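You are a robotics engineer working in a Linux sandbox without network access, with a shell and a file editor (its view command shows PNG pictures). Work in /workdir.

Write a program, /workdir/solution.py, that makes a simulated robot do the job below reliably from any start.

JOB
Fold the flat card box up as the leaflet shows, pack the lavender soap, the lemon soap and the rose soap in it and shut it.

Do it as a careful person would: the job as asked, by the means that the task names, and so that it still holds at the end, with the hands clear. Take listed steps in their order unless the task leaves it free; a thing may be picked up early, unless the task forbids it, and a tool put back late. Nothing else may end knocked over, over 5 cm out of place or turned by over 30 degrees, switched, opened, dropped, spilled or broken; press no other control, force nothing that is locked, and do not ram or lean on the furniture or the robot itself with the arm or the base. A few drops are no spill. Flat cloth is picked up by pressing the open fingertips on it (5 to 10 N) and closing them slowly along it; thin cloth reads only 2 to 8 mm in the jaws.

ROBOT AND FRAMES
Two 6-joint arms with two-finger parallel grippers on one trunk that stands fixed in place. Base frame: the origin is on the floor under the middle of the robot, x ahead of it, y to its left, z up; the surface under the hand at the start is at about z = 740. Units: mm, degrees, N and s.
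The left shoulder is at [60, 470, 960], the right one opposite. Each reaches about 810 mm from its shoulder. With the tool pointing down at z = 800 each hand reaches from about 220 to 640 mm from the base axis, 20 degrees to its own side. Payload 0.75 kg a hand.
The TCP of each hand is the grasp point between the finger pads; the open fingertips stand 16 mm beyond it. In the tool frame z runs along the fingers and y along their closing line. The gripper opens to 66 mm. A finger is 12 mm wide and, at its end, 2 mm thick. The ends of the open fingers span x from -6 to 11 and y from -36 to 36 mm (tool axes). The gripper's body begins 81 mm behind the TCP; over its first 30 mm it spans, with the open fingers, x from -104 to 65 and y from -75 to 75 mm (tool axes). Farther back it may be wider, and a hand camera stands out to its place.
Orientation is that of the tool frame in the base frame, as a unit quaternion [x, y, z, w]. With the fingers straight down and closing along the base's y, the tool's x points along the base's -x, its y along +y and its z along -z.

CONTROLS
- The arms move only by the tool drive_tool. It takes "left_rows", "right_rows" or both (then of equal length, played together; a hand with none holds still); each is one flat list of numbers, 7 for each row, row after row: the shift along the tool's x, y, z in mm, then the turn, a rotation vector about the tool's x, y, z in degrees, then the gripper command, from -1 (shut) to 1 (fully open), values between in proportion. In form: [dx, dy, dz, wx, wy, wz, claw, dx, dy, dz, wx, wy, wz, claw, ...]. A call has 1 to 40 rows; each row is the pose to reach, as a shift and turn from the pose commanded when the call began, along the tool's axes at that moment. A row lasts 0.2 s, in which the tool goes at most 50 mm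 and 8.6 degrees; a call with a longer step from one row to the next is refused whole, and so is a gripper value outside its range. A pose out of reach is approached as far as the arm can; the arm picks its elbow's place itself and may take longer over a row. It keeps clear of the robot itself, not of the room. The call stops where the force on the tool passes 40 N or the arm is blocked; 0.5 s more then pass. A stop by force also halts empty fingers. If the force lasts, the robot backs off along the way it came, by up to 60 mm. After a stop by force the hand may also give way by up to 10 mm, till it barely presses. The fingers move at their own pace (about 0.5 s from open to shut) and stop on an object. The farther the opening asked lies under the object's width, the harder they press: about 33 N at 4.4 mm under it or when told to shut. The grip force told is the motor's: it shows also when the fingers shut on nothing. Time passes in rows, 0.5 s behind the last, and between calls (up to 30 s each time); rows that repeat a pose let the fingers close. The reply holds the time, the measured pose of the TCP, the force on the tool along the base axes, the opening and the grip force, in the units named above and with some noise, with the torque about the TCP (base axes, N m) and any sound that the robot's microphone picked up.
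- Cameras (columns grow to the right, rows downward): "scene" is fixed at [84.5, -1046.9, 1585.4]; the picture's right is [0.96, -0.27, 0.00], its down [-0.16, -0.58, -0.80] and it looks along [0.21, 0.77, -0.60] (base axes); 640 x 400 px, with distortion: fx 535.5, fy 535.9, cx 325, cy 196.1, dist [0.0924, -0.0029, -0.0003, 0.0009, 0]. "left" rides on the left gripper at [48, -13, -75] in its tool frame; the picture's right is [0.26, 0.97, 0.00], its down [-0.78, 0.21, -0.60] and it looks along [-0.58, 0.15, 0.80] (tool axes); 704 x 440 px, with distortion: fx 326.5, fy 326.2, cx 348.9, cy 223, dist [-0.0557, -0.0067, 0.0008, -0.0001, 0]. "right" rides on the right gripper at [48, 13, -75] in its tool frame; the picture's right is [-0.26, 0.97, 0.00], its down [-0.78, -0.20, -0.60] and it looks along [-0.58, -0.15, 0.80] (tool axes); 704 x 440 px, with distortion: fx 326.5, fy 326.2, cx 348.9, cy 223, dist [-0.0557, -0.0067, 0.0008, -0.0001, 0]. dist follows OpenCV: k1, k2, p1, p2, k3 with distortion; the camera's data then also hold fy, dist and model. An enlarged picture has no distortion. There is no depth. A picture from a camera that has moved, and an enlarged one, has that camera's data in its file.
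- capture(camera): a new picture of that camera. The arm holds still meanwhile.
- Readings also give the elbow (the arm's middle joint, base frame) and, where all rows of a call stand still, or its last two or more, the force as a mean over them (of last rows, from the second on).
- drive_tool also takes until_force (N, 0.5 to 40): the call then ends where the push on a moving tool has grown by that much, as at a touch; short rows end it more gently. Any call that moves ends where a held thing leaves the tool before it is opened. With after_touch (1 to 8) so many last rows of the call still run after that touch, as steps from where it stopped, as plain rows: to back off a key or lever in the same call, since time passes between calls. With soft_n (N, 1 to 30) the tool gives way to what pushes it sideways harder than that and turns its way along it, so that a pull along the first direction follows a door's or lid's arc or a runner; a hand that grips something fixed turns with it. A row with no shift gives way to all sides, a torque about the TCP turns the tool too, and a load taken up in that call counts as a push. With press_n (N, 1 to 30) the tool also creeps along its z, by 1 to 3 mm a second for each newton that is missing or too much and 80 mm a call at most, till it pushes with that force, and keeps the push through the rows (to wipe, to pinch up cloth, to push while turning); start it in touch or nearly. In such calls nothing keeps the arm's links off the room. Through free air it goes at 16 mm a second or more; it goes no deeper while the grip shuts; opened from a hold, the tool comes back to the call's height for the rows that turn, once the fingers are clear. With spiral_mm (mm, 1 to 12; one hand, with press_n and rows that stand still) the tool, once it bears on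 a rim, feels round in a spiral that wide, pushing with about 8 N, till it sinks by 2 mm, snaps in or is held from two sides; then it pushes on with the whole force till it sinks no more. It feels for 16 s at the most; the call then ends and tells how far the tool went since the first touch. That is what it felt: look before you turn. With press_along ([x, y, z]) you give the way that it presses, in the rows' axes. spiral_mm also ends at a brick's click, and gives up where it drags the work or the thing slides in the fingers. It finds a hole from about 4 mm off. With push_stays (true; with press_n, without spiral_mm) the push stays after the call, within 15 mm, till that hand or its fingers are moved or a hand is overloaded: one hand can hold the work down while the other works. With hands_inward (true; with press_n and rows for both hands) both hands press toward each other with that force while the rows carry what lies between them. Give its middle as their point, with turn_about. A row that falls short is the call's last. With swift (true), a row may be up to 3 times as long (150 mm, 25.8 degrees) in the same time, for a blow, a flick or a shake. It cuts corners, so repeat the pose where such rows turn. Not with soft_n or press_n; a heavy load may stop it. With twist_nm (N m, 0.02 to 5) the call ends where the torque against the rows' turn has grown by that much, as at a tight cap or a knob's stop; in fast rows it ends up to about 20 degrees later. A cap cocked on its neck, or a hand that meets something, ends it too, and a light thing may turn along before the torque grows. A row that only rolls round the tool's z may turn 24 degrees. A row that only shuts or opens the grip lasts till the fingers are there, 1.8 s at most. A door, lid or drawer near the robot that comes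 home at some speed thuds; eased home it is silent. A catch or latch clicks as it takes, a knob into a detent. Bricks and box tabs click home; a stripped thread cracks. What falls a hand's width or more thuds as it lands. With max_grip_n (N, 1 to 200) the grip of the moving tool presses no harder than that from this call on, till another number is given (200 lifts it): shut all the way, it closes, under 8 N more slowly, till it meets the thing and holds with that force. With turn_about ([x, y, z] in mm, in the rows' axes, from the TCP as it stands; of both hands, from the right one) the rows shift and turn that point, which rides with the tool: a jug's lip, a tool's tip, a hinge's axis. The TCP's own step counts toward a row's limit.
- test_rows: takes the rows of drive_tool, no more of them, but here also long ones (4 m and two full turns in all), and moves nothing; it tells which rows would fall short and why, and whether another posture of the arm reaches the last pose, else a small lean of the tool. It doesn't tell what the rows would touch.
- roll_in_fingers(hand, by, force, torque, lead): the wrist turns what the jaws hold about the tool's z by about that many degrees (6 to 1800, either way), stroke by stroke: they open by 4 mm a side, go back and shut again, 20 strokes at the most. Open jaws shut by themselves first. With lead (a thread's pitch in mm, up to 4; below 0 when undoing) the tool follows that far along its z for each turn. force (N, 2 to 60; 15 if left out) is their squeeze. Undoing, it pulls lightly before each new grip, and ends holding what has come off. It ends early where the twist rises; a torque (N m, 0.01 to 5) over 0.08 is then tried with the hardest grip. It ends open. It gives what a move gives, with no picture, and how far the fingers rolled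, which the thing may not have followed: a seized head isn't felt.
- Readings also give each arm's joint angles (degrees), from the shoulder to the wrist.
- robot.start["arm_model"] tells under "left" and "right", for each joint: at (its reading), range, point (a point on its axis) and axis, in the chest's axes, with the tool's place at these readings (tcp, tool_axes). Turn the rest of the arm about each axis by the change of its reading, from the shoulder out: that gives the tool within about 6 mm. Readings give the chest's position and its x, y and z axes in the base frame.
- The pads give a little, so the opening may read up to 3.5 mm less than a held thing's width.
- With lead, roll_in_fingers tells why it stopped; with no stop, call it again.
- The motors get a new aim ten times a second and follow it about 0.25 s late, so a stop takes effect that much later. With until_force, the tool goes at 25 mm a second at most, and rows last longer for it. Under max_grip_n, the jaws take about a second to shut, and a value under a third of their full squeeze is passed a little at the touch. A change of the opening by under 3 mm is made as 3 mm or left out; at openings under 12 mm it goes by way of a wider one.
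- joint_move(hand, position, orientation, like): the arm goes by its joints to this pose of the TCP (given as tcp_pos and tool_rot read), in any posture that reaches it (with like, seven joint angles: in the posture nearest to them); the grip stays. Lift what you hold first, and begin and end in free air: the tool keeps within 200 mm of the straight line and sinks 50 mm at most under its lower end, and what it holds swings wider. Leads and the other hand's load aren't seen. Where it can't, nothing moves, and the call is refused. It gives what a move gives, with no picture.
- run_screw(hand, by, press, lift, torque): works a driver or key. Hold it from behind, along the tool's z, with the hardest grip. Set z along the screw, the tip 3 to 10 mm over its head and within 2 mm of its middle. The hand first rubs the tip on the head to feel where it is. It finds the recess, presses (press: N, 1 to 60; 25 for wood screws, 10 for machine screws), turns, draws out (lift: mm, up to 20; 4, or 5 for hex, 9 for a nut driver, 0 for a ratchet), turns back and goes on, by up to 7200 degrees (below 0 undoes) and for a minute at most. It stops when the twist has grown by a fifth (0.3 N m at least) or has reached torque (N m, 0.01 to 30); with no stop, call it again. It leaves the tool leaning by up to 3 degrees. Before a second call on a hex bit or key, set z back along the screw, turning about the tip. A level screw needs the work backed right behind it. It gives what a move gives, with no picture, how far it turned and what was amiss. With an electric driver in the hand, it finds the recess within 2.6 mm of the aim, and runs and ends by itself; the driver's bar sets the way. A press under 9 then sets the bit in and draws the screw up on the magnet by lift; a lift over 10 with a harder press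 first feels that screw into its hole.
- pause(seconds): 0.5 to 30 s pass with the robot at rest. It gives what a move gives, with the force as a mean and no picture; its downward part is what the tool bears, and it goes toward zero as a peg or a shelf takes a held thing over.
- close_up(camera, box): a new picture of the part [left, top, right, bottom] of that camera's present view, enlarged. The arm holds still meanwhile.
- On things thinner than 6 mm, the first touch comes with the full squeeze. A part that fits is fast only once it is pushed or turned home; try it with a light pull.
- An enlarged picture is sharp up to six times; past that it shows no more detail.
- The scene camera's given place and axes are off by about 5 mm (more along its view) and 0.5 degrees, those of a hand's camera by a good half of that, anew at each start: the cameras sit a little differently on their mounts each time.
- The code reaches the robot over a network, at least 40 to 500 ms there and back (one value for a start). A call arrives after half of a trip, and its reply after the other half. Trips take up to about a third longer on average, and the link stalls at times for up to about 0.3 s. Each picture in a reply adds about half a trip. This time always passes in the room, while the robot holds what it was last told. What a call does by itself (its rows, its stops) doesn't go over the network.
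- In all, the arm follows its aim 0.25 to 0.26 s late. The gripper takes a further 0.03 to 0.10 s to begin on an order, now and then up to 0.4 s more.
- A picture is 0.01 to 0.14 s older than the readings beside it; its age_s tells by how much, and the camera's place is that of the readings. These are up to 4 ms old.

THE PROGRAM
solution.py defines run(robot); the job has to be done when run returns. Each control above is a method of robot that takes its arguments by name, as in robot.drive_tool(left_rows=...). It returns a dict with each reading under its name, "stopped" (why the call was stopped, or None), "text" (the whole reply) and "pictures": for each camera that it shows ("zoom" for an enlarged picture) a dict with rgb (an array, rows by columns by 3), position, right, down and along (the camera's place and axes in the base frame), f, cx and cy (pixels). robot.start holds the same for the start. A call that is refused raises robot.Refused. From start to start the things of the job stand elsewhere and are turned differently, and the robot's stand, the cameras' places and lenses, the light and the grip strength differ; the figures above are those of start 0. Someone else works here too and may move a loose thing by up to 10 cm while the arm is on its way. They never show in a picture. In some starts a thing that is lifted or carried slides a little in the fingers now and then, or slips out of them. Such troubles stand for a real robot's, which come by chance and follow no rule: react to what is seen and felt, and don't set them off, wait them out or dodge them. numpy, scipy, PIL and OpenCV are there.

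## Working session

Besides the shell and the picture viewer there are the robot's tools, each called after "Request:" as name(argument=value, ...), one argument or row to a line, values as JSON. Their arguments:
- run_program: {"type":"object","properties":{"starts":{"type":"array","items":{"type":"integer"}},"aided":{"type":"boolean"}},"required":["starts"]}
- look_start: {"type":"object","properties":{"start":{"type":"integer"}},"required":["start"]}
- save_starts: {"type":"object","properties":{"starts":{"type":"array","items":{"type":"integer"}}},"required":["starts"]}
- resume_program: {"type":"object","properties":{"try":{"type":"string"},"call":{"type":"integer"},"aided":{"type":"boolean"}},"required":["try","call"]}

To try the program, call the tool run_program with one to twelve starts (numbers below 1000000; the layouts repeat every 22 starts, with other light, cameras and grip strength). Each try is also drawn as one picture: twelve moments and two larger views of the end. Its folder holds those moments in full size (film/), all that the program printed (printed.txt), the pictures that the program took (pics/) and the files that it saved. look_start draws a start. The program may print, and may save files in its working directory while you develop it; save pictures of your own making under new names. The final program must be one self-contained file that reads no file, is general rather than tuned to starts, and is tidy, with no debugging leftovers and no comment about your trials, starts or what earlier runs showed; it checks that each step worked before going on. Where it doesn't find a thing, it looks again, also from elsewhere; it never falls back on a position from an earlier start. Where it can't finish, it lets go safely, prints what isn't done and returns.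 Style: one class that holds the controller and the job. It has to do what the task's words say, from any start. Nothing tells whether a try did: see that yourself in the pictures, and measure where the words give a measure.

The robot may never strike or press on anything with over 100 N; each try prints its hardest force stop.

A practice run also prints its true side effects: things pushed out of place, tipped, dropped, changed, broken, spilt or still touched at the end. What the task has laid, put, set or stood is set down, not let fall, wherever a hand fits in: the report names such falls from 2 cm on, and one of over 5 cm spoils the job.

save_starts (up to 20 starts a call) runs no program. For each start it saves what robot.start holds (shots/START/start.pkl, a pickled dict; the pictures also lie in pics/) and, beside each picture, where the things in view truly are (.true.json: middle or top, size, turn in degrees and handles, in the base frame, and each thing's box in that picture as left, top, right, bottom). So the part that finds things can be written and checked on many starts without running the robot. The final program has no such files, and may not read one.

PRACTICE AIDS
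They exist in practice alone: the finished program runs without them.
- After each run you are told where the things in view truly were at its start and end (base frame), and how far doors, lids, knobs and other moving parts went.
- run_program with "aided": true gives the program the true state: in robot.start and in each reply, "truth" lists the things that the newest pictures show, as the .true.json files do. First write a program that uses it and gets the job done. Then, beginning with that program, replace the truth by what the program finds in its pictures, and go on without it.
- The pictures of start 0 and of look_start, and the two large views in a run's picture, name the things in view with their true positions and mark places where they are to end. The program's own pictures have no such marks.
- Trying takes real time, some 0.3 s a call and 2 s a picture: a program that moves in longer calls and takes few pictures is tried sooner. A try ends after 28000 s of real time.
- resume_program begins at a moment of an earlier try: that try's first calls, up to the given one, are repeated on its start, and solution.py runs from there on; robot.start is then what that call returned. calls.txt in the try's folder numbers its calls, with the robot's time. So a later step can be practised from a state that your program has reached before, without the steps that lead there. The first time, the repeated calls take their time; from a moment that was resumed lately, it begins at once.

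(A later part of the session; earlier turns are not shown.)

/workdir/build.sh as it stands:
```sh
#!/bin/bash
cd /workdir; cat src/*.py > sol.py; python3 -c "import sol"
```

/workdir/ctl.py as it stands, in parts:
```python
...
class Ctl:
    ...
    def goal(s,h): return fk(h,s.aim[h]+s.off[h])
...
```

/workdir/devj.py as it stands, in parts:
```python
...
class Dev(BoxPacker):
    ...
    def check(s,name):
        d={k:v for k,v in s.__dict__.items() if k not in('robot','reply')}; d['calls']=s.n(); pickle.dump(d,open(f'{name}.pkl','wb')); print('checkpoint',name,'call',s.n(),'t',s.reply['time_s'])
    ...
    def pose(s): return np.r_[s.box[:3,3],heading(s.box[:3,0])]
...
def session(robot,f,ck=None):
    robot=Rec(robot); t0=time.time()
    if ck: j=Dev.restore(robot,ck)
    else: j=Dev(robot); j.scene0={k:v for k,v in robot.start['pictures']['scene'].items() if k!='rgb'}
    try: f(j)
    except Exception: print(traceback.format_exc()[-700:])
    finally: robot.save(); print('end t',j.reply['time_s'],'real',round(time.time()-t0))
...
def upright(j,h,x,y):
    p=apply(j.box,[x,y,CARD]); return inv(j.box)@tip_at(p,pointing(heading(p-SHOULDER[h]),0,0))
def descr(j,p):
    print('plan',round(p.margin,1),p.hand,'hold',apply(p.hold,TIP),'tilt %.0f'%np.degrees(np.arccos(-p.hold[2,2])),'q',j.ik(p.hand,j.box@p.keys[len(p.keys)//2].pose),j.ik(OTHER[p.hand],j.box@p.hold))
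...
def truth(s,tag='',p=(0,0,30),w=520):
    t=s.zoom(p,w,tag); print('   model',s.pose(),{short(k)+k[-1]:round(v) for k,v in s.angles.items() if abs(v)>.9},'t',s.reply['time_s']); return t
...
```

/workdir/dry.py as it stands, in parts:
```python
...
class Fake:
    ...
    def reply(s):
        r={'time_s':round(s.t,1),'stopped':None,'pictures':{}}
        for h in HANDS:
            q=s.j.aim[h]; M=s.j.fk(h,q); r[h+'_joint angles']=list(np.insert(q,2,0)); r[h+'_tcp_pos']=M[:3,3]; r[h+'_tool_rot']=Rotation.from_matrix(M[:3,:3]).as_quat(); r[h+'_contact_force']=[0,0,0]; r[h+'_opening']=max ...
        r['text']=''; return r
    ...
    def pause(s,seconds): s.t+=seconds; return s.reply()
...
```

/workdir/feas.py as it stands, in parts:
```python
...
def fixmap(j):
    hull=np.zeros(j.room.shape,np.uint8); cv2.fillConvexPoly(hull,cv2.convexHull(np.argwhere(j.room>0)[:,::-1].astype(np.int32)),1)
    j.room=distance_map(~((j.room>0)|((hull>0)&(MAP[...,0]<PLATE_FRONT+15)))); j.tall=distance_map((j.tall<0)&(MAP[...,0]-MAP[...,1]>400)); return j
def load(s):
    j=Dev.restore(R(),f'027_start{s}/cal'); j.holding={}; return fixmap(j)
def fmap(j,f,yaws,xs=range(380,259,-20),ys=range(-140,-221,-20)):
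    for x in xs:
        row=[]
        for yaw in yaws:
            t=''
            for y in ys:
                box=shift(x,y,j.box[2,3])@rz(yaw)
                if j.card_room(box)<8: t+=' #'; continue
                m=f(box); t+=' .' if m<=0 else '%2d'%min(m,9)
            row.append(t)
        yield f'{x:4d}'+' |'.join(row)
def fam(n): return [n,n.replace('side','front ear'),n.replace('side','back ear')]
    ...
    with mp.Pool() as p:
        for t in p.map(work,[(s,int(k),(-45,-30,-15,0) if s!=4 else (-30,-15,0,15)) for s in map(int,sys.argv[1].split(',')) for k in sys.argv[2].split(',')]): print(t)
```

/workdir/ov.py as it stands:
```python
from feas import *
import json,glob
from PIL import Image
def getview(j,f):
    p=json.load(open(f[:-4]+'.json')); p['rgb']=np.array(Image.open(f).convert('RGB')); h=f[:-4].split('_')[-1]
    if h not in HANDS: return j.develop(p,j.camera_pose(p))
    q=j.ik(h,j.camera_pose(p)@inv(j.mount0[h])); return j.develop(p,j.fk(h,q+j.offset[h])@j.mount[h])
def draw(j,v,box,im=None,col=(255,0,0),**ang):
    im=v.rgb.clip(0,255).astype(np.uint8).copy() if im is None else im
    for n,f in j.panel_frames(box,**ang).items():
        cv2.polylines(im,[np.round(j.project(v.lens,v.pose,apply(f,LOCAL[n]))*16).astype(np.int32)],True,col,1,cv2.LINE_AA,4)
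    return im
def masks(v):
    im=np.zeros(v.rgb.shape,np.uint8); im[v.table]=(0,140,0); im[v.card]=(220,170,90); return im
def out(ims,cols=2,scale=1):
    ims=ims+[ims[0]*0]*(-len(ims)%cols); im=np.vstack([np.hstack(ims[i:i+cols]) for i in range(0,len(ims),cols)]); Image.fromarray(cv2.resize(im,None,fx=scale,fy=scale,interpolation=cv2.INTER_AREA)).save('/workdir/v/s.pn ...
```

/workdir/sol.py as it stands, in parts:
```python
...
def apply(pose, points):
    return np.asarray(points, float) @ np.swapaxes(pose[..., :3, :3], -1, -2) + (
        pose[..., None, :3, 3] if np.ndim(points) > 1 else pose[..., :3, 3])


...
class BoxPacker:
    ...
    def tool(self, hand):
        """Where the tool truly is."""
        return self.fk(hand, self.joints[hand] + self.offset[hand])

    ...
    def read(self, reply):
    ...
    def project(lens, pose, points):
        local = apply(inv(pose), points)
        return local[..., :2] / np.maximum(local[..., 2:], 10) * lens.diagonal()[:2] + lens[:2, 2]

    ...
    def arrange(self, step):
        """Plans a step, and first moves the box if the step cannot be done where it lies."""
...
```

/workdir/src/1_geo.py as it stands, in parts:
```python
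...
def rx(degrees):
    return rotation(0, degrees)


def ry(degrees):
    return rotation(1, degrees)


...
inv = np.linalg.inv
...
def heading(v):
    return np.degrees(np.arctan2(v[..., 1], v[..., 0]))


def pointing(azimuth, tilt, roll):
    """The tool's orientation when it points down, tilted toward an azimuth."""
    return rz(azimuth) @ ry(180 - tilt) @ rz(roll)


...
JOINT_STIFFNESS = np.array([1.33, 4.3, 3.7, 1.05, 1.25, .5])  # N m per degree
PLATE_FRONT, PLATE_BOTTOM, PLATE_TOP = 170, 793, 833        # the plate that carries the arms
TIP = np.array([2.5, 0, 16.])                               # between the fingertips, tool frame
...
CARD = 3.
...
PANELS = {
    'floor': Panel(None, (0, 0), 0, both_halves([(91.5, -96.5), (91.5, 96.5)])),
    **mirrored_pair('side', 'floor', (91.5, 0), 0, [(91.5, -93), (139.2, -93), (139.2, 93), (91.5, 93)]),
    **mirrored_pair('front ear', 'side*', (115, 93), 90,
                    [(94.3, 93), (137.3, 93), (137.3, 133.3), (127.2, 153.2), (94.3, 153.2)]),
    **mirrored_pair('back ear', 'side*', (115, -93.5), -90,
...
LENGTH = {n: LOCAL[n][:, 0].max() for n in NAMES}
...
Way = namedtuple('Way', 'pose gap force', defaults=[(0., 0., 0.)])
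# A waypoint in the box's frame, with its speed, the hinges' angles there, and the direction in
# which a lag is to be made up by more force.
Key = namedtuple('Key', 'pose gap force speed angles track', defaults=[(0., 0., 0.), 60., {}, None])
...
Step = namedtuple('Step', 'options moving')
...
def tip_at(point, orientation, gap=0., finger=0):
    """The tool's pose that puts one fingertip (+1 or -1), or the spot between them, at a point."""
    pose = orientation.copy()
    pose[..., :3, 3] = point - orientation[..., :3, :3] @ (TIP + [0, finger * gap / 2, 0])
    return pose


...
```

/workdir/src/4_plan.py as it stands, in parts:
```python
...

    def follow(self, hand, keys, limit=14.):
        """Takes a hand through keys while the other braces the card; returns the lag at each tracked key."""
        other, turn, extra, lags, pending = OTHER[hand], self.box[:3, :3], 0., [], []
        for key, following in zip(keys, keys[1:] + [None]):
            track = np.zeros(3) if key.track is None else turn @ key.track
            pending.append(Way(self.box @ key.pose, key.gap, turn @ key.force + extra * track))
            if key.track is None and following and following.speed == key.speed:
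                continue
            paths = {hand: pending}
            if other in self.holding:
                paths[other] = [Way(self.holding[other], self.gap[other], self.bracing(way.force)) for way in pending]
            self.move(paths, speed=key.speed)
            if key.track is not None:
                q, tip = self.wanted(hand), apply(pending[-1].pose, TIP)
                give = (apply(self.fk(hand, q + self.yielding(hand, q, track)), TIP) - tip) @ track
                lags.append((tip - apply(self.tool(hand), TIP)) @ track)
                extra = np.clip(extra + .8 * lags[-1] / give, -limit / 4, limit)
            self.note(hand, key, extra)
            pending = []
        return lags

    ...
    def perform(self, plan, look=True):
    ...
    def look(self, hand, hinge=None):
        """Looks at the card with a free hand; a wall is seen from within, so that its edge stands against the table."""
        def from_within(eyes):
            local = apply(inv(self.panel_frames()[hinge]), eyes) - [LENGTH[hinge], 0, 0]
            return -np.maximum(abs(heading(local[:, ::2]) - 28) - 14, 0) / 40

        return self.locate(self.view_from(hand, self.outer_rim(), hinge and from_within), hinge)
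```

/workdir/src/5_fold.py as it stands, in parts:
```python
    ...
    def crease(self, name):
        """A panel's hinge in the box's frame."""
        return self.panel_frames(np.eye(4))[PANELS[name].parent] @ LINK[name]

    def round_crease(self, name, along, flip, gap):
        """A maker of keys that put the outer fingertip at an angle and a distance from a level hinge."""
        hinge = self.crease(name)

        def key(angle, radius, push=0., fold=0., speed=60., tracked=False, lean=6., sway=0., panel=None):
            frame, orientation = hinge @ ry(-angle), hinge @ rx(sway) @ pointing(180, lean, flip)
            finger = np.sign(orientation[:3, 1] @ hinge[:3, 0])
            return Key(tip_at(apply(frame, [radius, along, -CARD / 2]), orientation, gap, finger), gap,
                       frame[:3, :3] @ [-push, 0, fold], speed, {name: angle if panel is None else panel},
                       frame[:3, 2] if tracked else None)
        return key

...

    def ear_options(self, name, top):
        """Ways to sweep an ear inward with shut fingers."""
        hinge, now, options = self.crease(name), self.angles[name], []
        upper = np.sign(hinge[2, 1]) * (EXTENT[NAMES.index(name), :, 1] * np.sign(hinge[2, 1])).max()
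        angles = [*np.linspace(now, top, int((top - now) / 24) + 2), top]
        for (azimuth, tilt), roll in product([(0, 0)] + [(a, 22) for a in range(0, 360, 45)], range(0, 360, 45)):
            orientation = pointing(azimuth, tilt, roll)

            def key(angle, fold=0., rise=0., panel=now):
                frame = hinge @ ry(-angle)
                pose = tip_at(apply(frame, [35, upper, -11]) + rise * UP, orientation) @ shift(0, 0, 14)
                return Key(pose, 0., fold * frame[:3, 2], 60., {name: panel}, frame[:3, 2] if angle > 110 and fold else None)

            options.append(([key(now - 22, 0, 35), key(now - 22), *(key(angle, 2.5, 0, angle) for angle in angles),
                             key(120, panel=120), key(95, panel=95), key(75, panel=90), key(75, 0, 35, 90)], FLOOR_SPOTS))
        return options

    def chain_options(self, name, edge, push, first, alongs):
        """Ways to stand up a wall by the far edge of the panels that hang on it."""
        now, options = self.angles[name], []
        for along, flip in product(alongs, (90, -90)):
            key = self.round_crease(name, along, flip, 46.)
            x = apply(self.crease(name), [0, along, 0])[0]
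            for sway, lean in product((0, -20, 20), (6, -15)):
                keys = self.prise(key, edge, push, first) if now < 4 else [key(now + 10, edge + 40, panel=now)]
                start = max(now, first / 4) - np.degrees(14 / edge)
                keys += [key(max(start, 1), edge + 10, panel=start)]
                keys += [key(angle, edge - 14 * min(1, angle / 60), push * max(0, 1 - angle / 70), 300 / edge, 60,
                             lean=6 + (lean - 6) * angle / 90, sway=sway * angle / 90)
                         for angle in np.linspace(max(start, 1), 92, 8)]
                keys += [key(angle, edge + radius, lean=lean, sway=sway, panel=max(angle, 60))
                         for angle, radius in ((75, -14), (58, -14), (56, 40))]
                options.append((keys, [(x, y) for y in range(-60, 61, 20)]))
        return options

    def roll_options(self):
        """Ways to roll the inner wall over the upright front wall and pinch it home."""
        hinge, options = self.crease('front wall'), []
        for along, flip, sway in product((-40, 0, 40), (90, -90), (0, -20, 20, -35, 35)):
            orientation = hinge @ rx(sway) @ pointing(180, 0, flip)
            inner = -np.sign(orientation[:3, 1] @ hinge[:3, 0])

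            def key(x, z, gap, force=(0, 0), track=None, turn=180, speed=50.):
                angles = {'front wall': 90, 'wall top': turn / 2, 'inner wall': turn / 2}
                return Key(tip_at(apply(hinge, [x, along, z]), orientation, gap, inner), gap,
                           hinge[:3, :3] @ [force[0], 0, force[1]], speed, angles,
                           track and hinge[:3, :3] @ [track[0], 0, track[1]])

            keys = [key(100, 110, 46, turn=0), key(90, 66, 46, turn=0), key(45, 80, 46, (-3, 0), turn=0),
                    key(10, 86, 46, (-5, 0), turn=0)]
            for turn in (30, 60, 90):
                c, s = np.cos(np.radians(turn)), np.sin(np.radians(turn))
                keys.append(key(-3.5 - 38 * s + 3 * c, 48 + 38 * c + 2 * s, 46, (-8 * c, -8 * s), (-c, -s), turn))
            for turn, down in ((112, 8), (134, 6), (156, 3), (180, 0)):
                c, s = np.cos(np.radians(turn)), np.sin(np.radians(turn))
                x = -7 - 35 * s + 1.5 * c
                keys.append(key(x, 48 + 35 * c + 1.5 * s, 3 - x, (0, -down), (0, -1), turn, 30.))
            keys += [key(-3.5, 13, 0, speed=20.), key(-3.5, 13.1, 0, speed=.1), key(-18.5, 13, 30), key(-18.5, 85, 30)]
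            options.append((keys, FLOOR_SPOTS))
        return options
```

Request:
resume_program(
  try="037_start1",
  call=68,
  aided=true,
)

```text
start 1: the program ran to its end; ended at 333 s after 62 calls; force stops 1, the hardest at 48 N; side effects: soap box is still touched; soap box right side is still touched; soap box right back ear is still touched; picture: runs/038_start1/film.png
truly, at the start (base frame, mm): flat card box middle [339.0, -127.0, 741.0], turned 135.0 degrees; lavender soap middle [496.0, 158.0, 761.0], turned -131.0 degrees; flat card box inside top [338.0, -129.0, 743.0], turned 135.0 degrees; lemon soap middle [553.0, 102.0, 761.0], turned -136.0 degrees; rose soap middle [610.0, 46.0, 761.0], turned -130.0 degrees; flat card box left side middle [421.0, -209.0, 741.0], turned to 0.0 degrees (shut 90.0, open 0.0); flat card box left back ear middle [336.0, -294.0, 741.0], turned to 0.0 degrees (shut 90.0, open 0.0); flat card box left front ear middle [507.0, -123.0, 741.0], turned to -0.0 degrees (shut 90.0, open 0.0); flat card box back wall middle [254.0, -213.0, 741.0], turned to -0.0 degrees (shut 90.0, open 0.0); flat card box right front ear middle [344.0, 41.0, 741.0], turned to -0.0 degrees (shut 90.0, open 0.0); flat card box front wall middle [425.0, -42.0, 741.0], turned to -0.0 degrees (shut 90.0, open 0.0); card box leaflet middle [556.0, -477.0, 873.0], turned -126.0 degrees; flat card box left lid wing middle [245.0, -372.0, 741.0], turned to 0.0 degrees (shut 90.0, open 0.0); flat card box wall top middle [444.0, -23.0, 741.0], turned to -0.0 degrees (shut 90.0, open 0.0); flat card box inner wall middle [463.0, -4.0, 741.0], turned to 0.0 degrees (shut 90.0, open 0.0); flat card box right side middle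 [257.0, -46.0, 741.0], turned to 0.0 degrees (shut 90.0, open 0.0)
truly, at the end (base frame, mm): flat card box middle [345.0, -134.0, 742.0], turned 135.0 degrees; lavender soap middle [496.0, 158.0, 761.0], turned -131.0 degrees; flat card box inside top [344.0, -136.0, 743.0], turned 135.0 degrees; lemon soap middle [553.0, 102.0, 761.0], turned -136.0 degrees; rose soap middle [610.0, 46.0, 761.0], turned -130.0 degrees; flat card box right side middle [268.0, -57.0, 758.0], turned to 42.6 degrees (shut 90.0, open 0.0); flat card box left side middle [409.0, -199.0, 766.0], turned to 91.0 degrees (shut 90.0, open 0.0); flat card box right front ear middle [355.0, 29.0, 758.0], turned to 0.0 degrees (shut 90.0, open 0.0); flat card box front wall middle [431.0, -49.0, 742.0], turned to 0.0 degrees (shut 90.0, open 0.0); flat card box left front ear middle [504.0, -129.0, 766.0], turned to -36.5 degrees (shut 90.0, open 0.0); flat card box wall top middle [450.0, -30.0, 742.0], turned to -0.0 degrees (shut 90.0, open 0.0); flat card box inner wall middle [469.0, -11.0, 742.0], turned to -0.0 degrees (shut 90.0, open 0.0); flat card box back wall middle [259.0, -219.0, 741.0], turned to -0.0 degrees (shut 90.0, open 0.0); flat card box right back ear middle [182.0, -141.0, 757.0], turned to -2.2 degrees (shut 90.0, open 0.0); flat card box left back ear middle [339.0, -291.0, 766.0], turned to -36.6 degrees (shut 90.0, open 0.0); flat card box lid middle [177.0, -301.0, 741.0], turned to -0.0 degrees (shut 90.0, open 0.0)
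truly, parts that move: flat card box left side turns from 90 (shut) to 0 (open) degrees: 0 at the start, 0 to 159.7 on the way, 91 at the end; flat card box left back ear turns from 90 (shut) to 0 (open) degrees: 0 at the start, -74 to 0 on the way, -36.6 at the end; flat card box left front ear turns from 90 (shut) to 0 (open) degrees: -0 at the start, -74 to -0 on the way, -36.5 at the end; flat card box back wall turns from 90 (shut) to 0 (open) degrees: -0 at the start, -0 to 0.1 on the way, -0 at the end; flat card box right front ear turns from 90 (shut) to 0 (open) degrees: -0 at the start, -0 to -0 on the way, 0 at the end; flat card box front wall turns from 90 (shut) to 0 (open) degrees: -0 at the start, -0 to -0 on the way, 0 at the end; flat card box left lid wing turns from 90 (shut) to 0 (open) degrees: 0 at the start, 0 to 0 on the way, -0 at the end; flat card box wall top turns from 90 (shut) to 0 (open) degrees: -0 at the start, -0 to -0 on the way, -0 at the end
140 (135.3, 0)
rest (80.3, 0)
152 (145.1, 0)
rest (84.4, 0)
164 (159.7, 0)
rest (91.3, 0)
122
  truth  [340.0, -130.0, 741.0] 135.0 0 {'ls': 91, 'lbe': -37}
   model [ 337.8 -128.3  742.5  -45.2] {'s+': 92} t 279.5
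plan 5.7 left hold [20. 40.  3.] tilt 32 q [ 66.1  46.4  76.9  -2.8  51.1 112.6] [ 35.3  38.  102.6  51.6  37.7  34.8]
    {'side-': 0} err [ 1.5 -0.9  0.9] extra 0.0 F [-8.5  3.9  3.6] hold [20.  40.6  4.8]
    {'side-': 0} err [ 1.  -1.4 -0.8] extra 0.0 F [-7.8  2.7  3.4] hold [20.  40.6  4.8]
    {'side-': 0} err [ 0.8 -1.5 -0.6] extra 0.0 F [-28.5   6.4   5. ] hold [20.2 40.7  4.6]
    {'side-': 26} err [-2.2 -1.4 -9.1] extra 0.0 F [-13.6  -0.3 -10.7] hold [20.2 40.7  4.6]
    {'side-': 26} err [ 0.4  0.6 -1.4] extra 0.0 F [11.  -3.4 -5.1] hold [20.1 40.7  4.8]
    {'side-': 13} err [ 0.3  1.5 -0.6] extra 0.0 F [0.6 0.6 2.7] hold [20.1 40.7  4.8]
    {'side-': 0} err [-0.6  1.  -0.7] extra 0.0 F [-8.7  2.9  5.6] hold [20.1 40.8  4.7]
    {'side-': 14} err [-0.   0.9 -6.2] extra 2.5 F [-10.7  -0.5  -8. ] hold [20.2 40.9  4.6]
    {'side-': 32} err [-3.   0.9 -9.4] extra 5.6 F [-13.6   0.1  -8.1] hold [20.2 40.8  4.7]
    {'side-': 55} err [-4.7  0.5 -4.5] extra 7.7 F [-34.5   8.4   2.3] hold [20.3 40.9  4.6]
    {'side-': 78} err [-14.8  -0.8  -4.2] extra 13.5 F [-31.3   7.1  11.7] hold [21.1 40.7  4.3]
  ! 332.7 stopped in row 2 (left hand): the force on the tool passed its limit at 48 N (the readings are from after the stop); the commanded pose is now the measured one {}
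                                                    ~~~~~~~~~^^^
  File "/workdir/sol.py", line 865, in perform
    return self.follow(plan.hand, plan.keys)
           ~~~~~~~~~~~^^^^^^^^^^^^^^^^^^^^^^
  File "/workdir/sol.py", line 841, in follow
    self.move(paths, speed=key.speed)
    ~~~~~~~~~^^^^^^^^^^^^^^^^^^^^^^^^
  File "/workdir/sol.py", line 309, in move
    self.play(rows, **options)
    ~~~~~~~~~^^^^^^^^^^^^^^^^^
  File "/workdir/sol.py", line 342, in play
    raise Trouble(self.reply['stopped'] or short[0])
sol.Trouble: stopped in row 2 (left hand): the force on the tool passed its limit at 48 N (the readings are from after the stop); the commanded pose is now the measured one

end t 332.7 real 411
```

View /workdir/runs/038_start1/film.png

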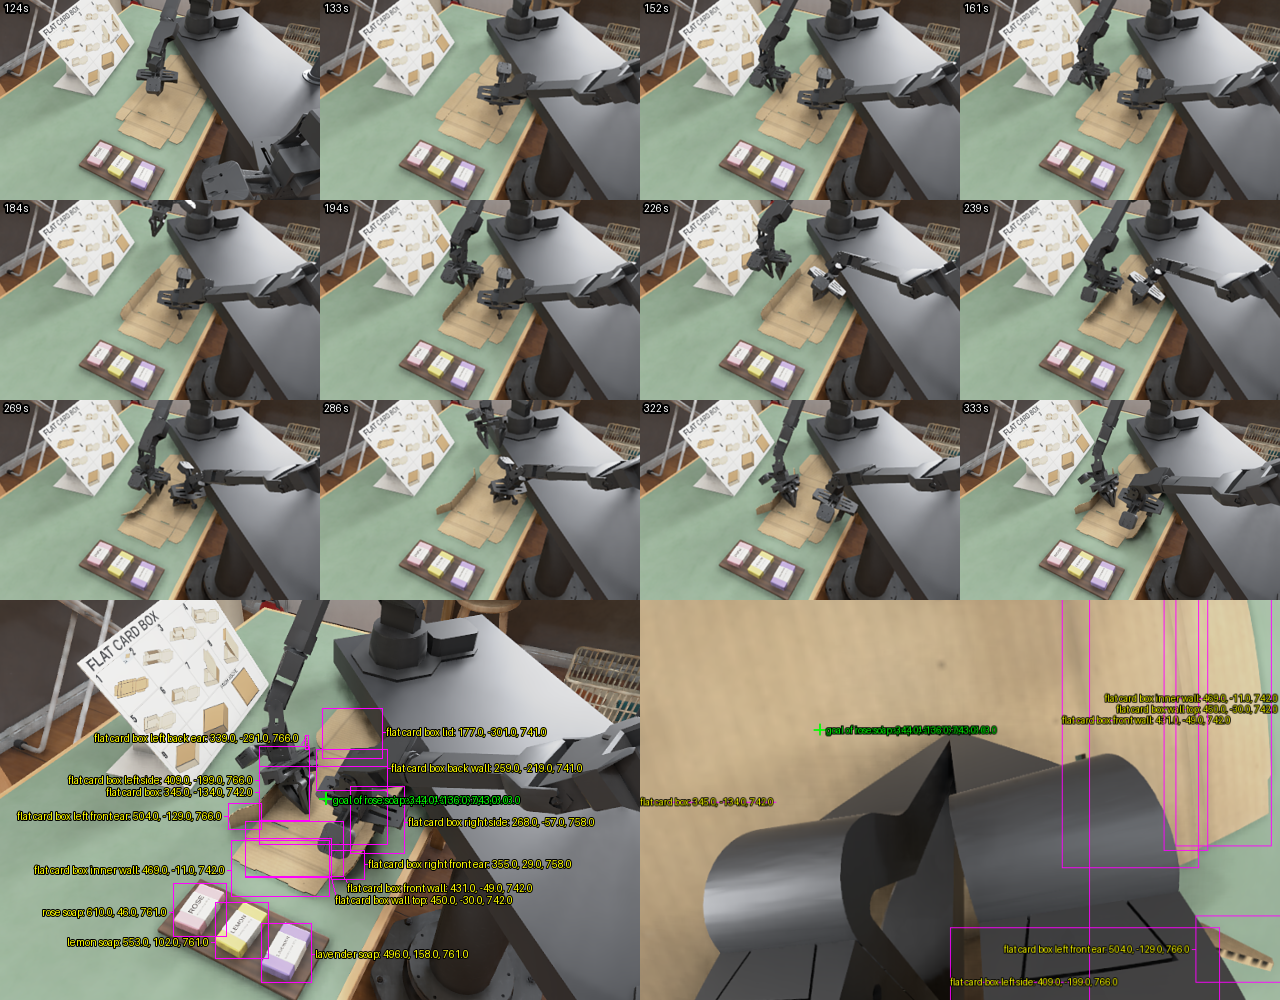

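```bash
cd /workdir; cat > /tmp/t.py <<'E'
import sys; sys.path.insert(0,'/workdir')
from ov import *
j=load(1); ims=[]
fs=['runs/037_start1/pics/102_left.png']+sorted(glob.glob('runs/027_start1/pics/*scene.png'))[-1:]+sorted(glob.glob('runs/027_start1/pics/*right.png'))[1:5]
for f in fs:
    v=getview(j,f); im=(255*(v.rgb/255).clip(0,1)**.55).astype(np.uint8)
    for z,c in ((833,(255,0,0)),(793,(0,255,0)),(773,(0,0,255))):
        P=np.array([(170,y,z+2.5) for y in range(-500,500,25)]); ok=apply(inv(v.pose),P)[:,2]>30
        for u in j.project(v.lens,v.pose,P)[ok]: cv2.circle(im,tuple(np.round(u).astype(int).tolist()),2,c,-1)
    ims.append(cv2.resize(im,(704,440)))
out(ims,3,.75)
E
python3 /tmp/t.py
```

```text
(no output)
```

View /workdir/v/s.png

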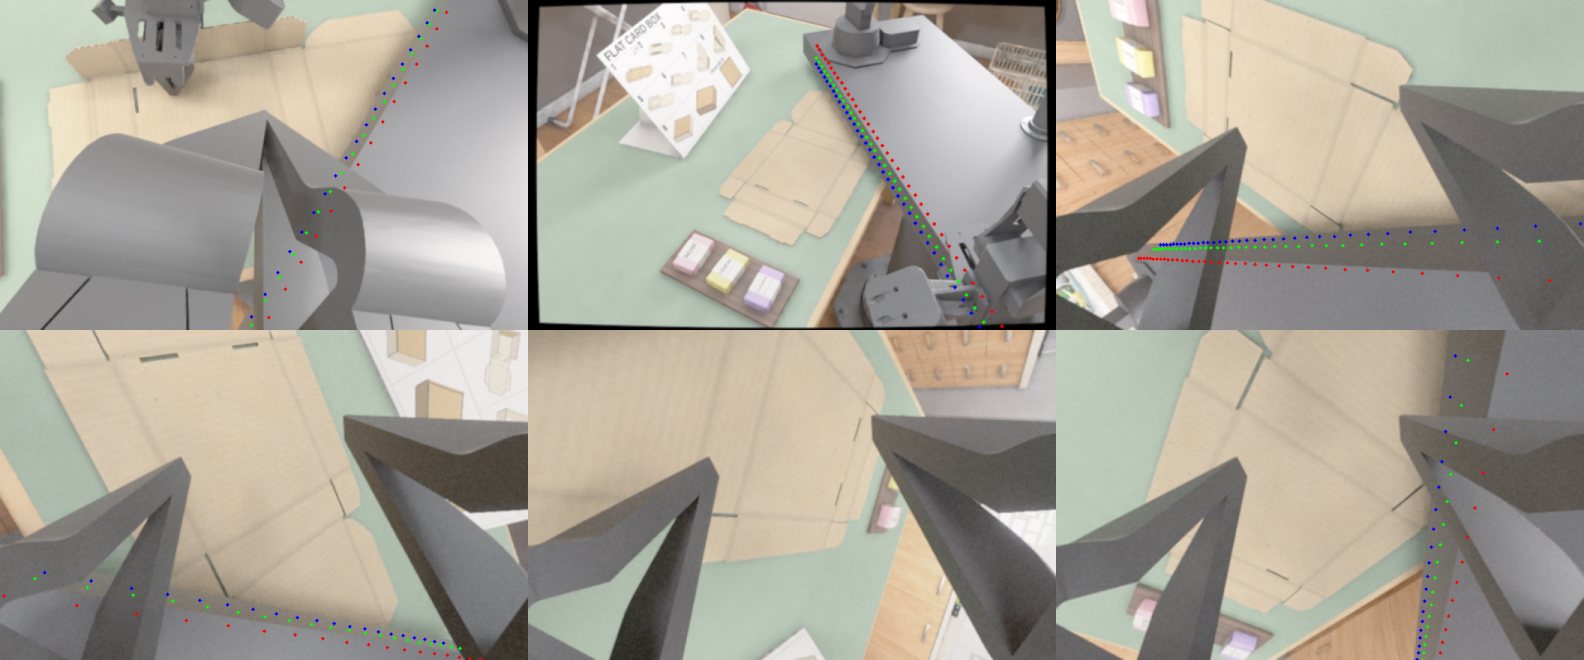

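```bash
cd /workdir
cat > /tmp/t.py <<'E'
import pickle,glob,numpy as np
R=[]
for f in glob.glob('/workdir/runs/02[5-9]*/log.pkl')+glob.glob('/workdir/runs/03*/log.pkl'):
    for n,k,r in pickle.load(open(f,'rb')):
        for h in ('left','right'):
            if h+'_joint angles' in r and (h+'_rows' in k) and r[h+'_tcp_pos'][2]>800:
                q=r[h+'_joint angles']; R.append((q[3],q[5],np.linalg.norm(r[h+'_contact_force'])))
R=np.array(R)
for a,b in ((20,35),(35,42),(42,50),(50,60),(60,75),(75,90),(90,120),(120,170)):
    m=R[(R[:,0]>=a)&(R[:,0]<b)]
    if len(m): print(a,b,len(m),np.percentile(m[:,2],[50,90,100]).round(1))
for a,b in ((10,22),(22,28),(28,35),(35,50),(50,130)):
    m=R[(R[:,1]>=a)&(R[:,1]<b)]
    if len(m): print('q5',a,b,len(m),np.percentile(m[:,2],[50,90,100]).round(1))
E
python3 /tmp/t.py
```

```text
20 35 2 [18.3 19.  19.1]
35 42 9 [18.7 20.5 21.4]
42 50 2 [20.2 20.4 20.5]
50 60 8 [ 9.  16.1 18.5]
60 75 10 [13.7 15.2 16.3]
75 90 10 [10.5 12.2 13.2]
90 120 51 [ 7.8 10.2 11.7]
120 170 19 [6.4 7.4 8.9]
q5 10 22 2 [11.  11.6 11.7]
q5 22 28 7 [ 7.6 10.  10.3]
q5 28 35 3 [5.8 6.4 6.6]
q5 35 50 17 [ 7.4 17.9 20.5]
q5 50 130 82 [ 8.4 17.  21.4]
```

```bash
cd /workdir; export OMP_NUM_THREADS=1 OPENBLAS_NUM_THREADS=1; python3 - <<'E'
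s=open('src/1_geo.py').read()
s=s.replace("PLATE_FRONT, PLATE_BOTTOM, PLATE_TOP = 170, 793, 833","PLATE_FRONT, PLATE_BOTTOM, PLATE_TOP = 171, 773, 833")
open('src/1_geo.py','w').write(s)
s=open('src/5_fold.py').read()
a=s.index('    def round_crease'); b=s.index('    def ear_options')
s=s[:a]+'''    def round_crease(self, name, along, flip, gap, lean=6., sway=0.):
        """A maker of keys that put the outer fingertip at an angle and a distance from a level hinge.

        At a flat panel the tool is almost upright and square to the edge; as the panel rises the tool
        takes on the given lean and sway."""
        hinge = self.crease(name)

        def key(angle, radius, push=0., fold=0., speed=60., tracked=False, panel=None):
            share = np.clip((angle - 28) / 70, 0, 1)
            frame = hinge @ ry(-angle)
            orientation = hinge @ rx(share * sway) @ pointing(180, 6 + share * (lean - 6), flip)
            finger = np.sign(orientation[:3, 1] @ hinge[:3, 0])
            return Key(tip_at(apply(frame, [radius, along, -CARD / 2]), orientation, gap, finger), gap,
                       frame[:3, :3] @ [-push, 0, fold], speed, {name: angle if panel is None else panel},
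                       frame[:3, 2] if tracked else None)
        return key

    @staticmethod
    def against(key, edge, push):
        """Keys that set a fingertip on the table beside a flat panel and push it against the edge."""
        return [key(0, edge + 6, 0, -3, 30), key(0, edge, push / 4, -4, 20), key(0, edge, push, -5, 20)]

    def prise(self, key, edge, push, angle):
        """Keys that lift a flat panel's edge by friction until its crease sets and leaves a gap under it."""
        fold, speed = 260 / edge, 12 + edge / 8
        return [key(np.degrees(30 / edge), edge + 14, panel=0), key(np.degrees(6 / edge), edge + 8, panel=0),
                *self.against(key, edge, push), key(0, edge, push, -1, 20),
                key(angle / 4, edge, push, fold / 2, speed), key(angle / 2, edge, push, fold, speed, True),
                key(angle, edge, push, fold, speed, True), key(angle, edge + 8, speed=30),
                key(angle / 2, edge + 10, panel=angle / 2)]

    def side_options(self, name, top):
        """Ways to raise a side wall and bend it past upright."""
        edge, now, options = LENGTH[name], self.angles[name], []
        for (lean, sway), along, flip, gap in product(((6, 0), (6, 20), (6, -20), (28, 0), (24, 20), (24, -20)),
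                                                      (0, -40, 40, -76, 76), (90, -90), (36., 62.)):
            key = self.round_crease(name, along, flip, gap, lean, sway)
            keys = [key(now - 20, edge + 40, panel=now), key(now - 20, edge - 4, panel=now)]
            if now < 45:
                keys = self.prise(key, edge, 11., 26.) if now < 5 else [key(25, edge + 20, panel=now)]
                keys += [*self.against(key, edge, 11.), key(14, edge, 11, 4, 20, True), key(32, edge, 9, 4, 20, True),
                         key(55, edge - 2, 4, 5, 25, True)]
            keys += [key(angle, 40, 0, 6, 50, True) for angle in (*np.linspace(max(now, 78), top, 4), top)]
            keys += [key(top + .1, 40, 0, 6, .1), key(120, 40), key(95, 40), key(65, 42, panel=85), key(65, 85, panel=85)]
            y = apply(self.crease(name), [0, along, 0])[1]
            options.append((keys, [(x * np.sign(PANELS[name].hinge[0]), y) for x in range(-40, 41, 20)]))
        return options

'''+s[b:]
a=s.index('    def chain_options'); b=s.index('    def roll_options')
s=s[:a]+'''    def chain_options(self, name, edge, push, first, alongs):
        """Ways to stand up a wall by the far edge of the panels that hang on it."""
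        now, options = self.angles[name], []
        for (lean, sway), along, flip in product(((6, 0), (6, 22), (6, -22), (25, 0), (-15, 0)), alongs, (90, -90)):
            key = self.round_crease(name, along, flip, 46., lean, sway)
            keys = self.prise(key, edge, push, first) if now < 4 else [key(now + 10, edge + 40, panel=now)]
            start = max(max(now, first / 4) - np.degrees(14 / edge), 1)
            keys += [key(start, edge + 10, panel=start)]
            keys += [key(angle, edge - 14 * min(1, angle / 60), push * max(0, 1 - angle / 70), 300 / edge)
                     for angle in np.linspace(start, 92, 8)]
            keys += [key(angle, edge + more, panel=max(angle, 55)) for angle, more in ((70, -14), (50, -14), (50, 35))]
            x = apply(self.crease(name), [0, along, 0])[0]
            options.append((keys, [(x, y) for y in range(-60, 61, 20)]))
        return options

'''+s[b:]
open('src/5_fold.py','w').write(s)
s=open('src/4_plan.py').read()
s=s.replace("def follow(self, hand, keys, limit=14.):","def follow(self, hand, keys, limit=8.):")
open('src/4_plan.py','w').write(s)
E
./build.sh; sed -i 's/xs=range(380,259,-20),ys=range(-140,-221,-20)/xs=range(400,299,-15),ys=range(-150,-226,-15)/; s/(-45,-30,-15,0) if/(-45,-35,-25,-15,-5,5) if/' feas.py;  time python3 feas.py 6 1,5
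```

```text
6 side- here 0 0.01s
 400 # # # # # # | # # # # # . | # # # # # # | # # # # # # | # # # # # # | # # # # # #
 385 # # # # # . | # # # # 9 . | # # # # # . | # # # # # # | # # # # # # | # # # # # #
 370 # # # # 9 . | # # # # 9 . | # # # # # . | # # # # # . | # # # # . # | # # # # # #
 355 # # # 7 7 4 | # # # 9 9 6 | # # # # 9 . | # # # # . . | # # # . . . | # # . # # #
 340 # # . . . . | # # . . . . | # # # 6 6 . | # # # . . . | # # # . . . | # . . # # #
 325 # . . . . . | # . . . . . | # # . . . . | # # . . . . | # # . . . . | # # . . # #
 310 . . . . . . | # . . . . . | # . . . . . | # . . . . . | # . . . . . | # # . . . .
6 back ear- here 0 0.01s
 400 # # # # # # | # # # # # . | # # # # # # | # # # # # # | # # # # # # | # # # # # #
 385 # # # # # . | # # # # . . | # # # # # . | # # # # # # | # # # # # # | # # # # # #
 370 # # # # . . | # # # # . . | # # # # # . | # # # # # . | # # # # 3 # | # # # # # #
 355 # # # . . . | # # # . . . | # # # # . . | # # # # . . | # # # 0 2 2 | # # 9 # # #
 340 # # # # # # | # # . . . . | # # # . . . | # # # 1 . . | # # # 4 . . | # 9 8 # # #
 325 # # # # # # | # # # # # # | # # . . . . | # # . . . . | # # 4 6 2 0 | # # 9 4 # #
 310 # # # # # # | # # # # # # | # # # # # # | # . . . . . | # . . . . . | # # 9 7 3 .
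real	0m10.535s
user	0m15.074s
sys	0m1.068s
```

```bash
cd /workdir; export OMP_NUM_THREADS=1 OPENBLAS_NUM_THREADS=1; python3 - <<'E'
s=open('src/5_fold.py').read()
s=s.replace("key(top + .1, 40, 0, 6, .1)","key(top, 40, 0, 6, 0)").replace("key(-3.5, 13.1, 0, speed=.1)","key(-3.5, 13, 0, speed=0)")
open('src/5_fold.py','w').write(s)
s=open('src/4_plan.py').read()
s=s.replace("""        for key, following in zip(keys, keys[1:] + [None]):
""","""        for key, following in zip(keys, keys[1:] + [None]):
            if not key.speed:
                self.read(self.robot.pause(seconds=4))
                continue
""")
open('src/4_plan.py','w').write(s)
s=open('src/1_geo.py').read()
s=s.replace("""# A waypoint in the box's frame, with its speed, the hinges' angles there, and the direction in
# which a lag is to be made up by more force.""","""# A waypoint in the box's frame, with its speed (none: a rest), the hinges' angles there, and the
# direction in which a lag is to be made up by more force.""")
open('src/1_geo.py','w').write(s)
s=open('devj.py').read()
s+='''
def brief(s,hand,key,extra):
    if key.track is None: return
    d=apply(inv(s.box)@s.tool(hand),TIP)-apply(key.pose,TIP)
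    print(' %d:%.0f/%.0f/%.0f'%(list(key.angles.values())[-1],-d@key.track,extra,np.linalg.norm(s.reply[hand+'_contact_force'])),end='')
Dev.brief=brief; Dev.full=note; Dev.note=brief
_carry,_slide=Dev.carry,Dev.slide
def carry(s,h,g,goal): print('carry',h,goal[:2,3],heading(goal[:3,0])); _carry(s,h,g,goal)
def slide(s,h,g,goal): print('slide',h,goal[:2,3]); _slide(s,h,g,goal); print(' slid to',s.pose())
Dev.carry,Dev.slide=carry,slide
'''
open('devj.py','w').write(s)
E
./build.sh
cat > solution.py <<'E'
import sys; sys.path.insert(0,'/workdir')
from feas import *
def job(j):
    fixmap(j); j.holding={}
    for n in ('side+','side-'):
        p=j.arrange(Step(j.side_options(n,145),fam(n))); descr(j,p); j.perform(p); j.angles[n]=85
        print(j.look(p.hand,n)); j.truth()
    j.check('sides')
    for n in EARS:
        p=j.arrange(Step(j.ear_options(n,148),[n])); descr(j,p); j.perform(p); j.angles[n]=90
        print(j.look(p.hand)); j.truth()
    j.check('ears')
def run(robot): session(robot,job,'027_start1/cal')
E
time python3 dry.py
```

```text
plan 10.0 right hold [-40.  40.   3.] tilt 35 q [ 33.6  43.3  83.2   7.2  54.9 -15.6] [  73.5   56.8   63.7  -41.5   51.2 -149. ]
(None, 0)
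   model [ 336.5 -127.2  742.5  -45. ] {'s+': 85} t 42.0
carry right [355. -80.] -32.99877505652684
plan 10.0 left hold [40. 40.  3.] tilt 29 q [ 65.6  41.5  86.8  -4.4  46.7 125.5] [ 41.3  40.6  95.6  43.4  28.3 131.1]
(None, 0)
   model [355.  -80.  742.5 -33. ] {'s+': 85, 's-': 85} t 102.6
plan 10.0 right hold [-30. -30.   3.] tilt 21 q [ 46.5  45.5  73.8   6.2  39.1 -14.5] [ 72.   61.   49.9 -21.9  60.7 148.9]
(None, 0)
   model [355.  -80.  742.5 -33. ] {'s+': 85, 's-': 85, 'fe+': 90} t 129.0
plan 10.0 left hold [-30. -60.   3.] tilt 0 q [55.8 47.  67.9 -0.  65.1 22.8] [  56.5   33.8  102.1   -0.    44.1 -159.5]
(None, 0)
   model [355.  -80.  742.5 -33. ] {'s+': 85, 's-': 85, 'fe+': 90, 'fe-': 90} t 158.6
plan 10.0 right hold [-30.  30.   3.] tilt 2 q [ 43.2  26.6 107.   -0.   46.4  76.2] [ 59.9  61.4  46.2   1.7  71.6 155.2]
(None, 0)
   model [355.  -80.  742.5 -33. ] {'s+': 85, 's-': 85, 'fe+': 90, 'fe-': 90, 'be+': 90} t 187.8
carry left [ 370. -100.] -8.998775056526839
plan 10.0 right hold [ 0. 60.  3.] tilt 14 q [ 50.   22.3 115.   -0.   42.7  59. ] [54.6 58.6 52.9 11.2 58.7 -7.9]
(None, 0)
   model [ 370.  -100.   742.5   -9. ] {'s+': 85, 's-': 85, 'fe+': 90, 'fe-': 90, 'be+': 90, 'be-': 90} t 225.0
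end t 225.0 real 5
real	0m6.010s
user	0m5.663s
sys	0m0.238s
```

Request:
resume_program(
  try="027_start1",
  call=43,
  aided=true,
)

```text
start 1: the program ran to its end; ended at 470 s after 123 calls; force stops 1, the hardest at 40 N; side effects: soap box right side is still touched; soap box right back ear is still touched; soap box does not stay where it was left; picture: runs/039_start1/film.png
truly, at the start (base frame, mm): flat card box middle [339.0, -127.0, 741.0], turned 135.0 degrees; lavender soap middle [496.0, 158.0, 761.0], turned -131.0 degrees; flat card box inside top [338.0, -129.0, 743.0], turned 135.0 degrees; lemon soap middle [553.0, 102.0, 761.0], turned -136.0 degrees; rose soap middle [610.0, 46.0, 761.0], turned -130.0 degrees; flat card box left side middle [421.0, -209.0, 741.0], turned to 0.0 degrees (shut 90.0, open 0.0); flat card box left back ear middle [336.0, -294.0, 741.0], turned to 0.0 degrees (shut 90.0, open 0.0); flat card box left front ear middle [507.0, -123.0, 741.0], turned to -0.0 degrees (shut 90.0, open 0.0); flat card box back wall middle [254.0, -213.0, 741.0], turned to -0.0 degrees (shut 90.0, open 0.0); flat card box right front ear middle [344.0, 41.0, 741.0], turned to -0.0 degrees (shut 90.0, open 0.0); flat card box front wall middle [425.0, -42.0, 741.0], turned to -0.0 degrees (shut 90.0, open 0.0); card box leaflet middle [556.0, -477.0, 873.0], turned -126.0 degrees; flat card box left lid wing middle [245.0, -372.0, 741.0], turned to 0.0 degrees (shut 90.0, open 0.0); flat card box wall top middle [444.0, -23.0, 741.0], turned to -0.0 degrees (shut 90.0, open 0.0); flat card box inner wall middle [463.0, -4.0, 741.0], turned to 0.0 degrees (shut 90.0, open 0.0); flat card box right side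 middle [257.0, -46.0, 741.0], turned to 0.0 degrees (shut 90.0, open 0.0)
truly, at the end (base frame, mm): flat card box middle [383.0, -95.0, 744.0], turned 171.0 degrees; lavender soap middle [500.0, 162.0, 761.0], turned -132.0 degrees; flat card box inside top [382.0, -96.0, 745.0], turned 171.0 degrees; lemon soap middle [557.0, 105.0, 761.0], turned -137.0 degrees; rose soap middle [613.0, 48.0, 761.0], turned -132.0 degrees; flat card box right back ear middle [291.0, -200.0, 765.0], turned to 17.6 degrees (shut 90.0, open 0.0); flat card box front wall middle [402.0, 24.0, 742.0], turned to 1.0 degrees (shut 90.0, open 0.0); flat card box wall top middle [406.0, 52.0, 742.0], turned to -0.9 degrees (shut 90.0, open 0.0); flat card box back wall middle [364.0, -214.0, 744.0], turned to -6.3 degrees (shut 90.0, open 0.0); flat card box right front ear middle [321.0, 39.0, 763.0], turned to 0.7 degrees (shut 90.0, open 0.0); flat card box right side middle [302.0, -82.0, 766.0], turned to 113.4 degrees (shut 90.0, open 0.0); flat card box left front ear middle [495.0, 12.0, 765.0], turned to 0.3 degrees (shut 90.0, open 0.0); flat card box inner wall middle [410.0, 78.0, 741.0], turned to 1.1 degrees (shut 90.0, open 0.0); flat card box left side middle [476.0, -109.0, 768.0], turned to 83.6 degrees (shut 90.0, open 0.0); flat card box right lid wing middle [241.0, -315.0, 742.0], turned to 0.3 degrees (shut 90.0, open 0.0); flat card box lid middle [346.0, -328.0, 741.0], turned to 5.2 degrees (shut 90.0, open 0.0)
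truly, parts that move: flat card box left side turns from 90 (shut) to 0 (open) degrees: 0 at the start, 0 to 143.2 on the way, 83.6 at the end; flat card box left back ear turns from 90 (shut) to 0 (open) degrees: 0 at the start, -19.4 to 14.3 on the way, 0.6 at the end; flat card box left front ear turns from 90 (shut) to 0 (open) degrees: -0 at the start, -19.4 to 1.2 on the way, 0.3 at the end; flat card box back wall turns from 90 (shut) to 0 (open) degrees: -0 at the start, -6.7 to 2.8 on the way, -6.3 at the end; flat card box right front ear turns from 90 (shut) to 0 (open) degrees: -0 at the start, -24.7 to 20.8 on the way, 0.7 at the end; flat card box front wall turns from 90 (shut) to 0 (open) degrees: -0 at the start, -12.4 to 1.1 on the way, 1 at the end; flat card box left lid wing turns from 90 (shut) to 0 (open) degrees: 0 at the start, 0 to 0.1 on the way, 0.1 at the end; flat card box wall top turns from 90 (shut) to 0 (open) degrees: -0 at the start, -0.9 to 5.1 on the way, -0.9 at the end
 [ 65.4  41.7  86.5  -4.4  46.8 125. ] [39.8 42.9 92.8 51.1 36.5 59.3]
 13:4/2/17 26:3/3/17 14:-2/2/16 32:-3/1/10 55:-6/-1/9 78:-4/-2/14 100:-2/-2/15 122:-0/-2/14 145:4/2/20 145:1/3/1982
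  truth  [359.0, -82.0, 741.0] 147.0 0 {'ls': 84, 'lfe': -6, 'rs': 85, 'rfe': -10, 'lbe': -6, 'rbe': -10}
   model [356.9 -81.9 742.5 -32.9] {'s+': 85, 's-': 85} t 285.0
checkpoint sides call 105 t 285.0
plan 10.0 right hold [-30. -60.   3.] tilt 16 q [ 46.3  45.5  73.8   6.4  39.2 -15. ] [ 70.5  64.3  41.7  -9.   60.8 -14. ]
 126:-10/-2/14 148:-6/-2/14 148:-7/-2/1396
  truth  [359.0, -81.0, 741.0] 147.0 0 {'rs': 85, 'rbe': -10, 'ls': 84, 'lbe': -6, 'rfe': -10, 'lfe': 1}
   model [356.  -81.2 742.5 -32.6] {'s+': 85, 's-': 85, 'fe+': 90} t 326.5
plan 10.0 left hold [ 30. -60.   3.] tilt 1 q [55.9 47.2 67.5 -0.  65.3 23.3] [ 47.7  34.8  99.9   0.7  46.  157. ]
 126:27/5/37 148:-30/-2/9 148:-14/-2/6123
  truth  [362.0, -86.0, 741.0] 146.0 0 {'lbe': -6, 'ls': 84, 'rbe': -10, 'rs': 85, 'lfe': 1}
   model [360.  -85.  742.5 -34.1] {'s+': 85, 's-': 85, 'fe+': 90, 'fe-': 90} t 372.3
plan 10.0 right hold [-30.  30.   3.] tilt 3 q [ 42.5  26.4 107.4  -0.   46.2  76.6] [ 60.2  61.4  46.2   0.   69.5 135.5]
 126:-3/-2/28 148:-8/-2/31 148:-9/-2/27110
  truth  [364.0, -84.0, 741.0] 146.0 0 {'rs': 85, 'fw': 1, 'rfe': 3, 'ls': 84, 'rbe': -10}
   model [362.3 -82.7 742.5 -33.7] {'s+': 85, 's-': 85, 'fe+': 90, 'fe-': 90, 'be+': 90} t 413.8
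carry left [ 370. -100.] -9.748488060172184
plan 10.0 right hold [-0. 60.  3.] tilt 5 q [ 50.2  22.2 115.1  -0.   42.7  60.3] [ 57.1  63.9  41.2   2.2  70.4 166.7]
 126:4/2/35  ! 469.8 stopped in row 2 (right hand): the force on the tool passed its limit at 40 N (the readings are from after the stop); the commanded pose is now the measured one {}
                                                   ~~~~~~~~~^^^
  File "/workdir/sol.py", line 868, in perform
    return self.follow(plan.hand, plan.keys)
           ~~~~~~~~~~~^^^^^^^^^^^^^^^^^^^^^^
  File "/workdir/sol.py", line 844, in follow
    self.move(paths, speed=key.speed)
    ~~~~~~~~~^^^^^^^^^^^^^^^^^^^^^^^^
  File "/workdir/sol.py", line 309, in move
    self.play(rows, **options)
    ~~~~~~~~~^^^^^^^^^^^^^^^^^
  File "/workdir/sol.py", line 342, in play
    raise Trouble(self.reply['stopped'] or short[0])
sol.Trouble: stopped in row 2 (right hand): the force on the tool passed its limit at 40 N (the readings are from after the stop); the commanded pose is now the measured one

end t 469.8 real 936
```

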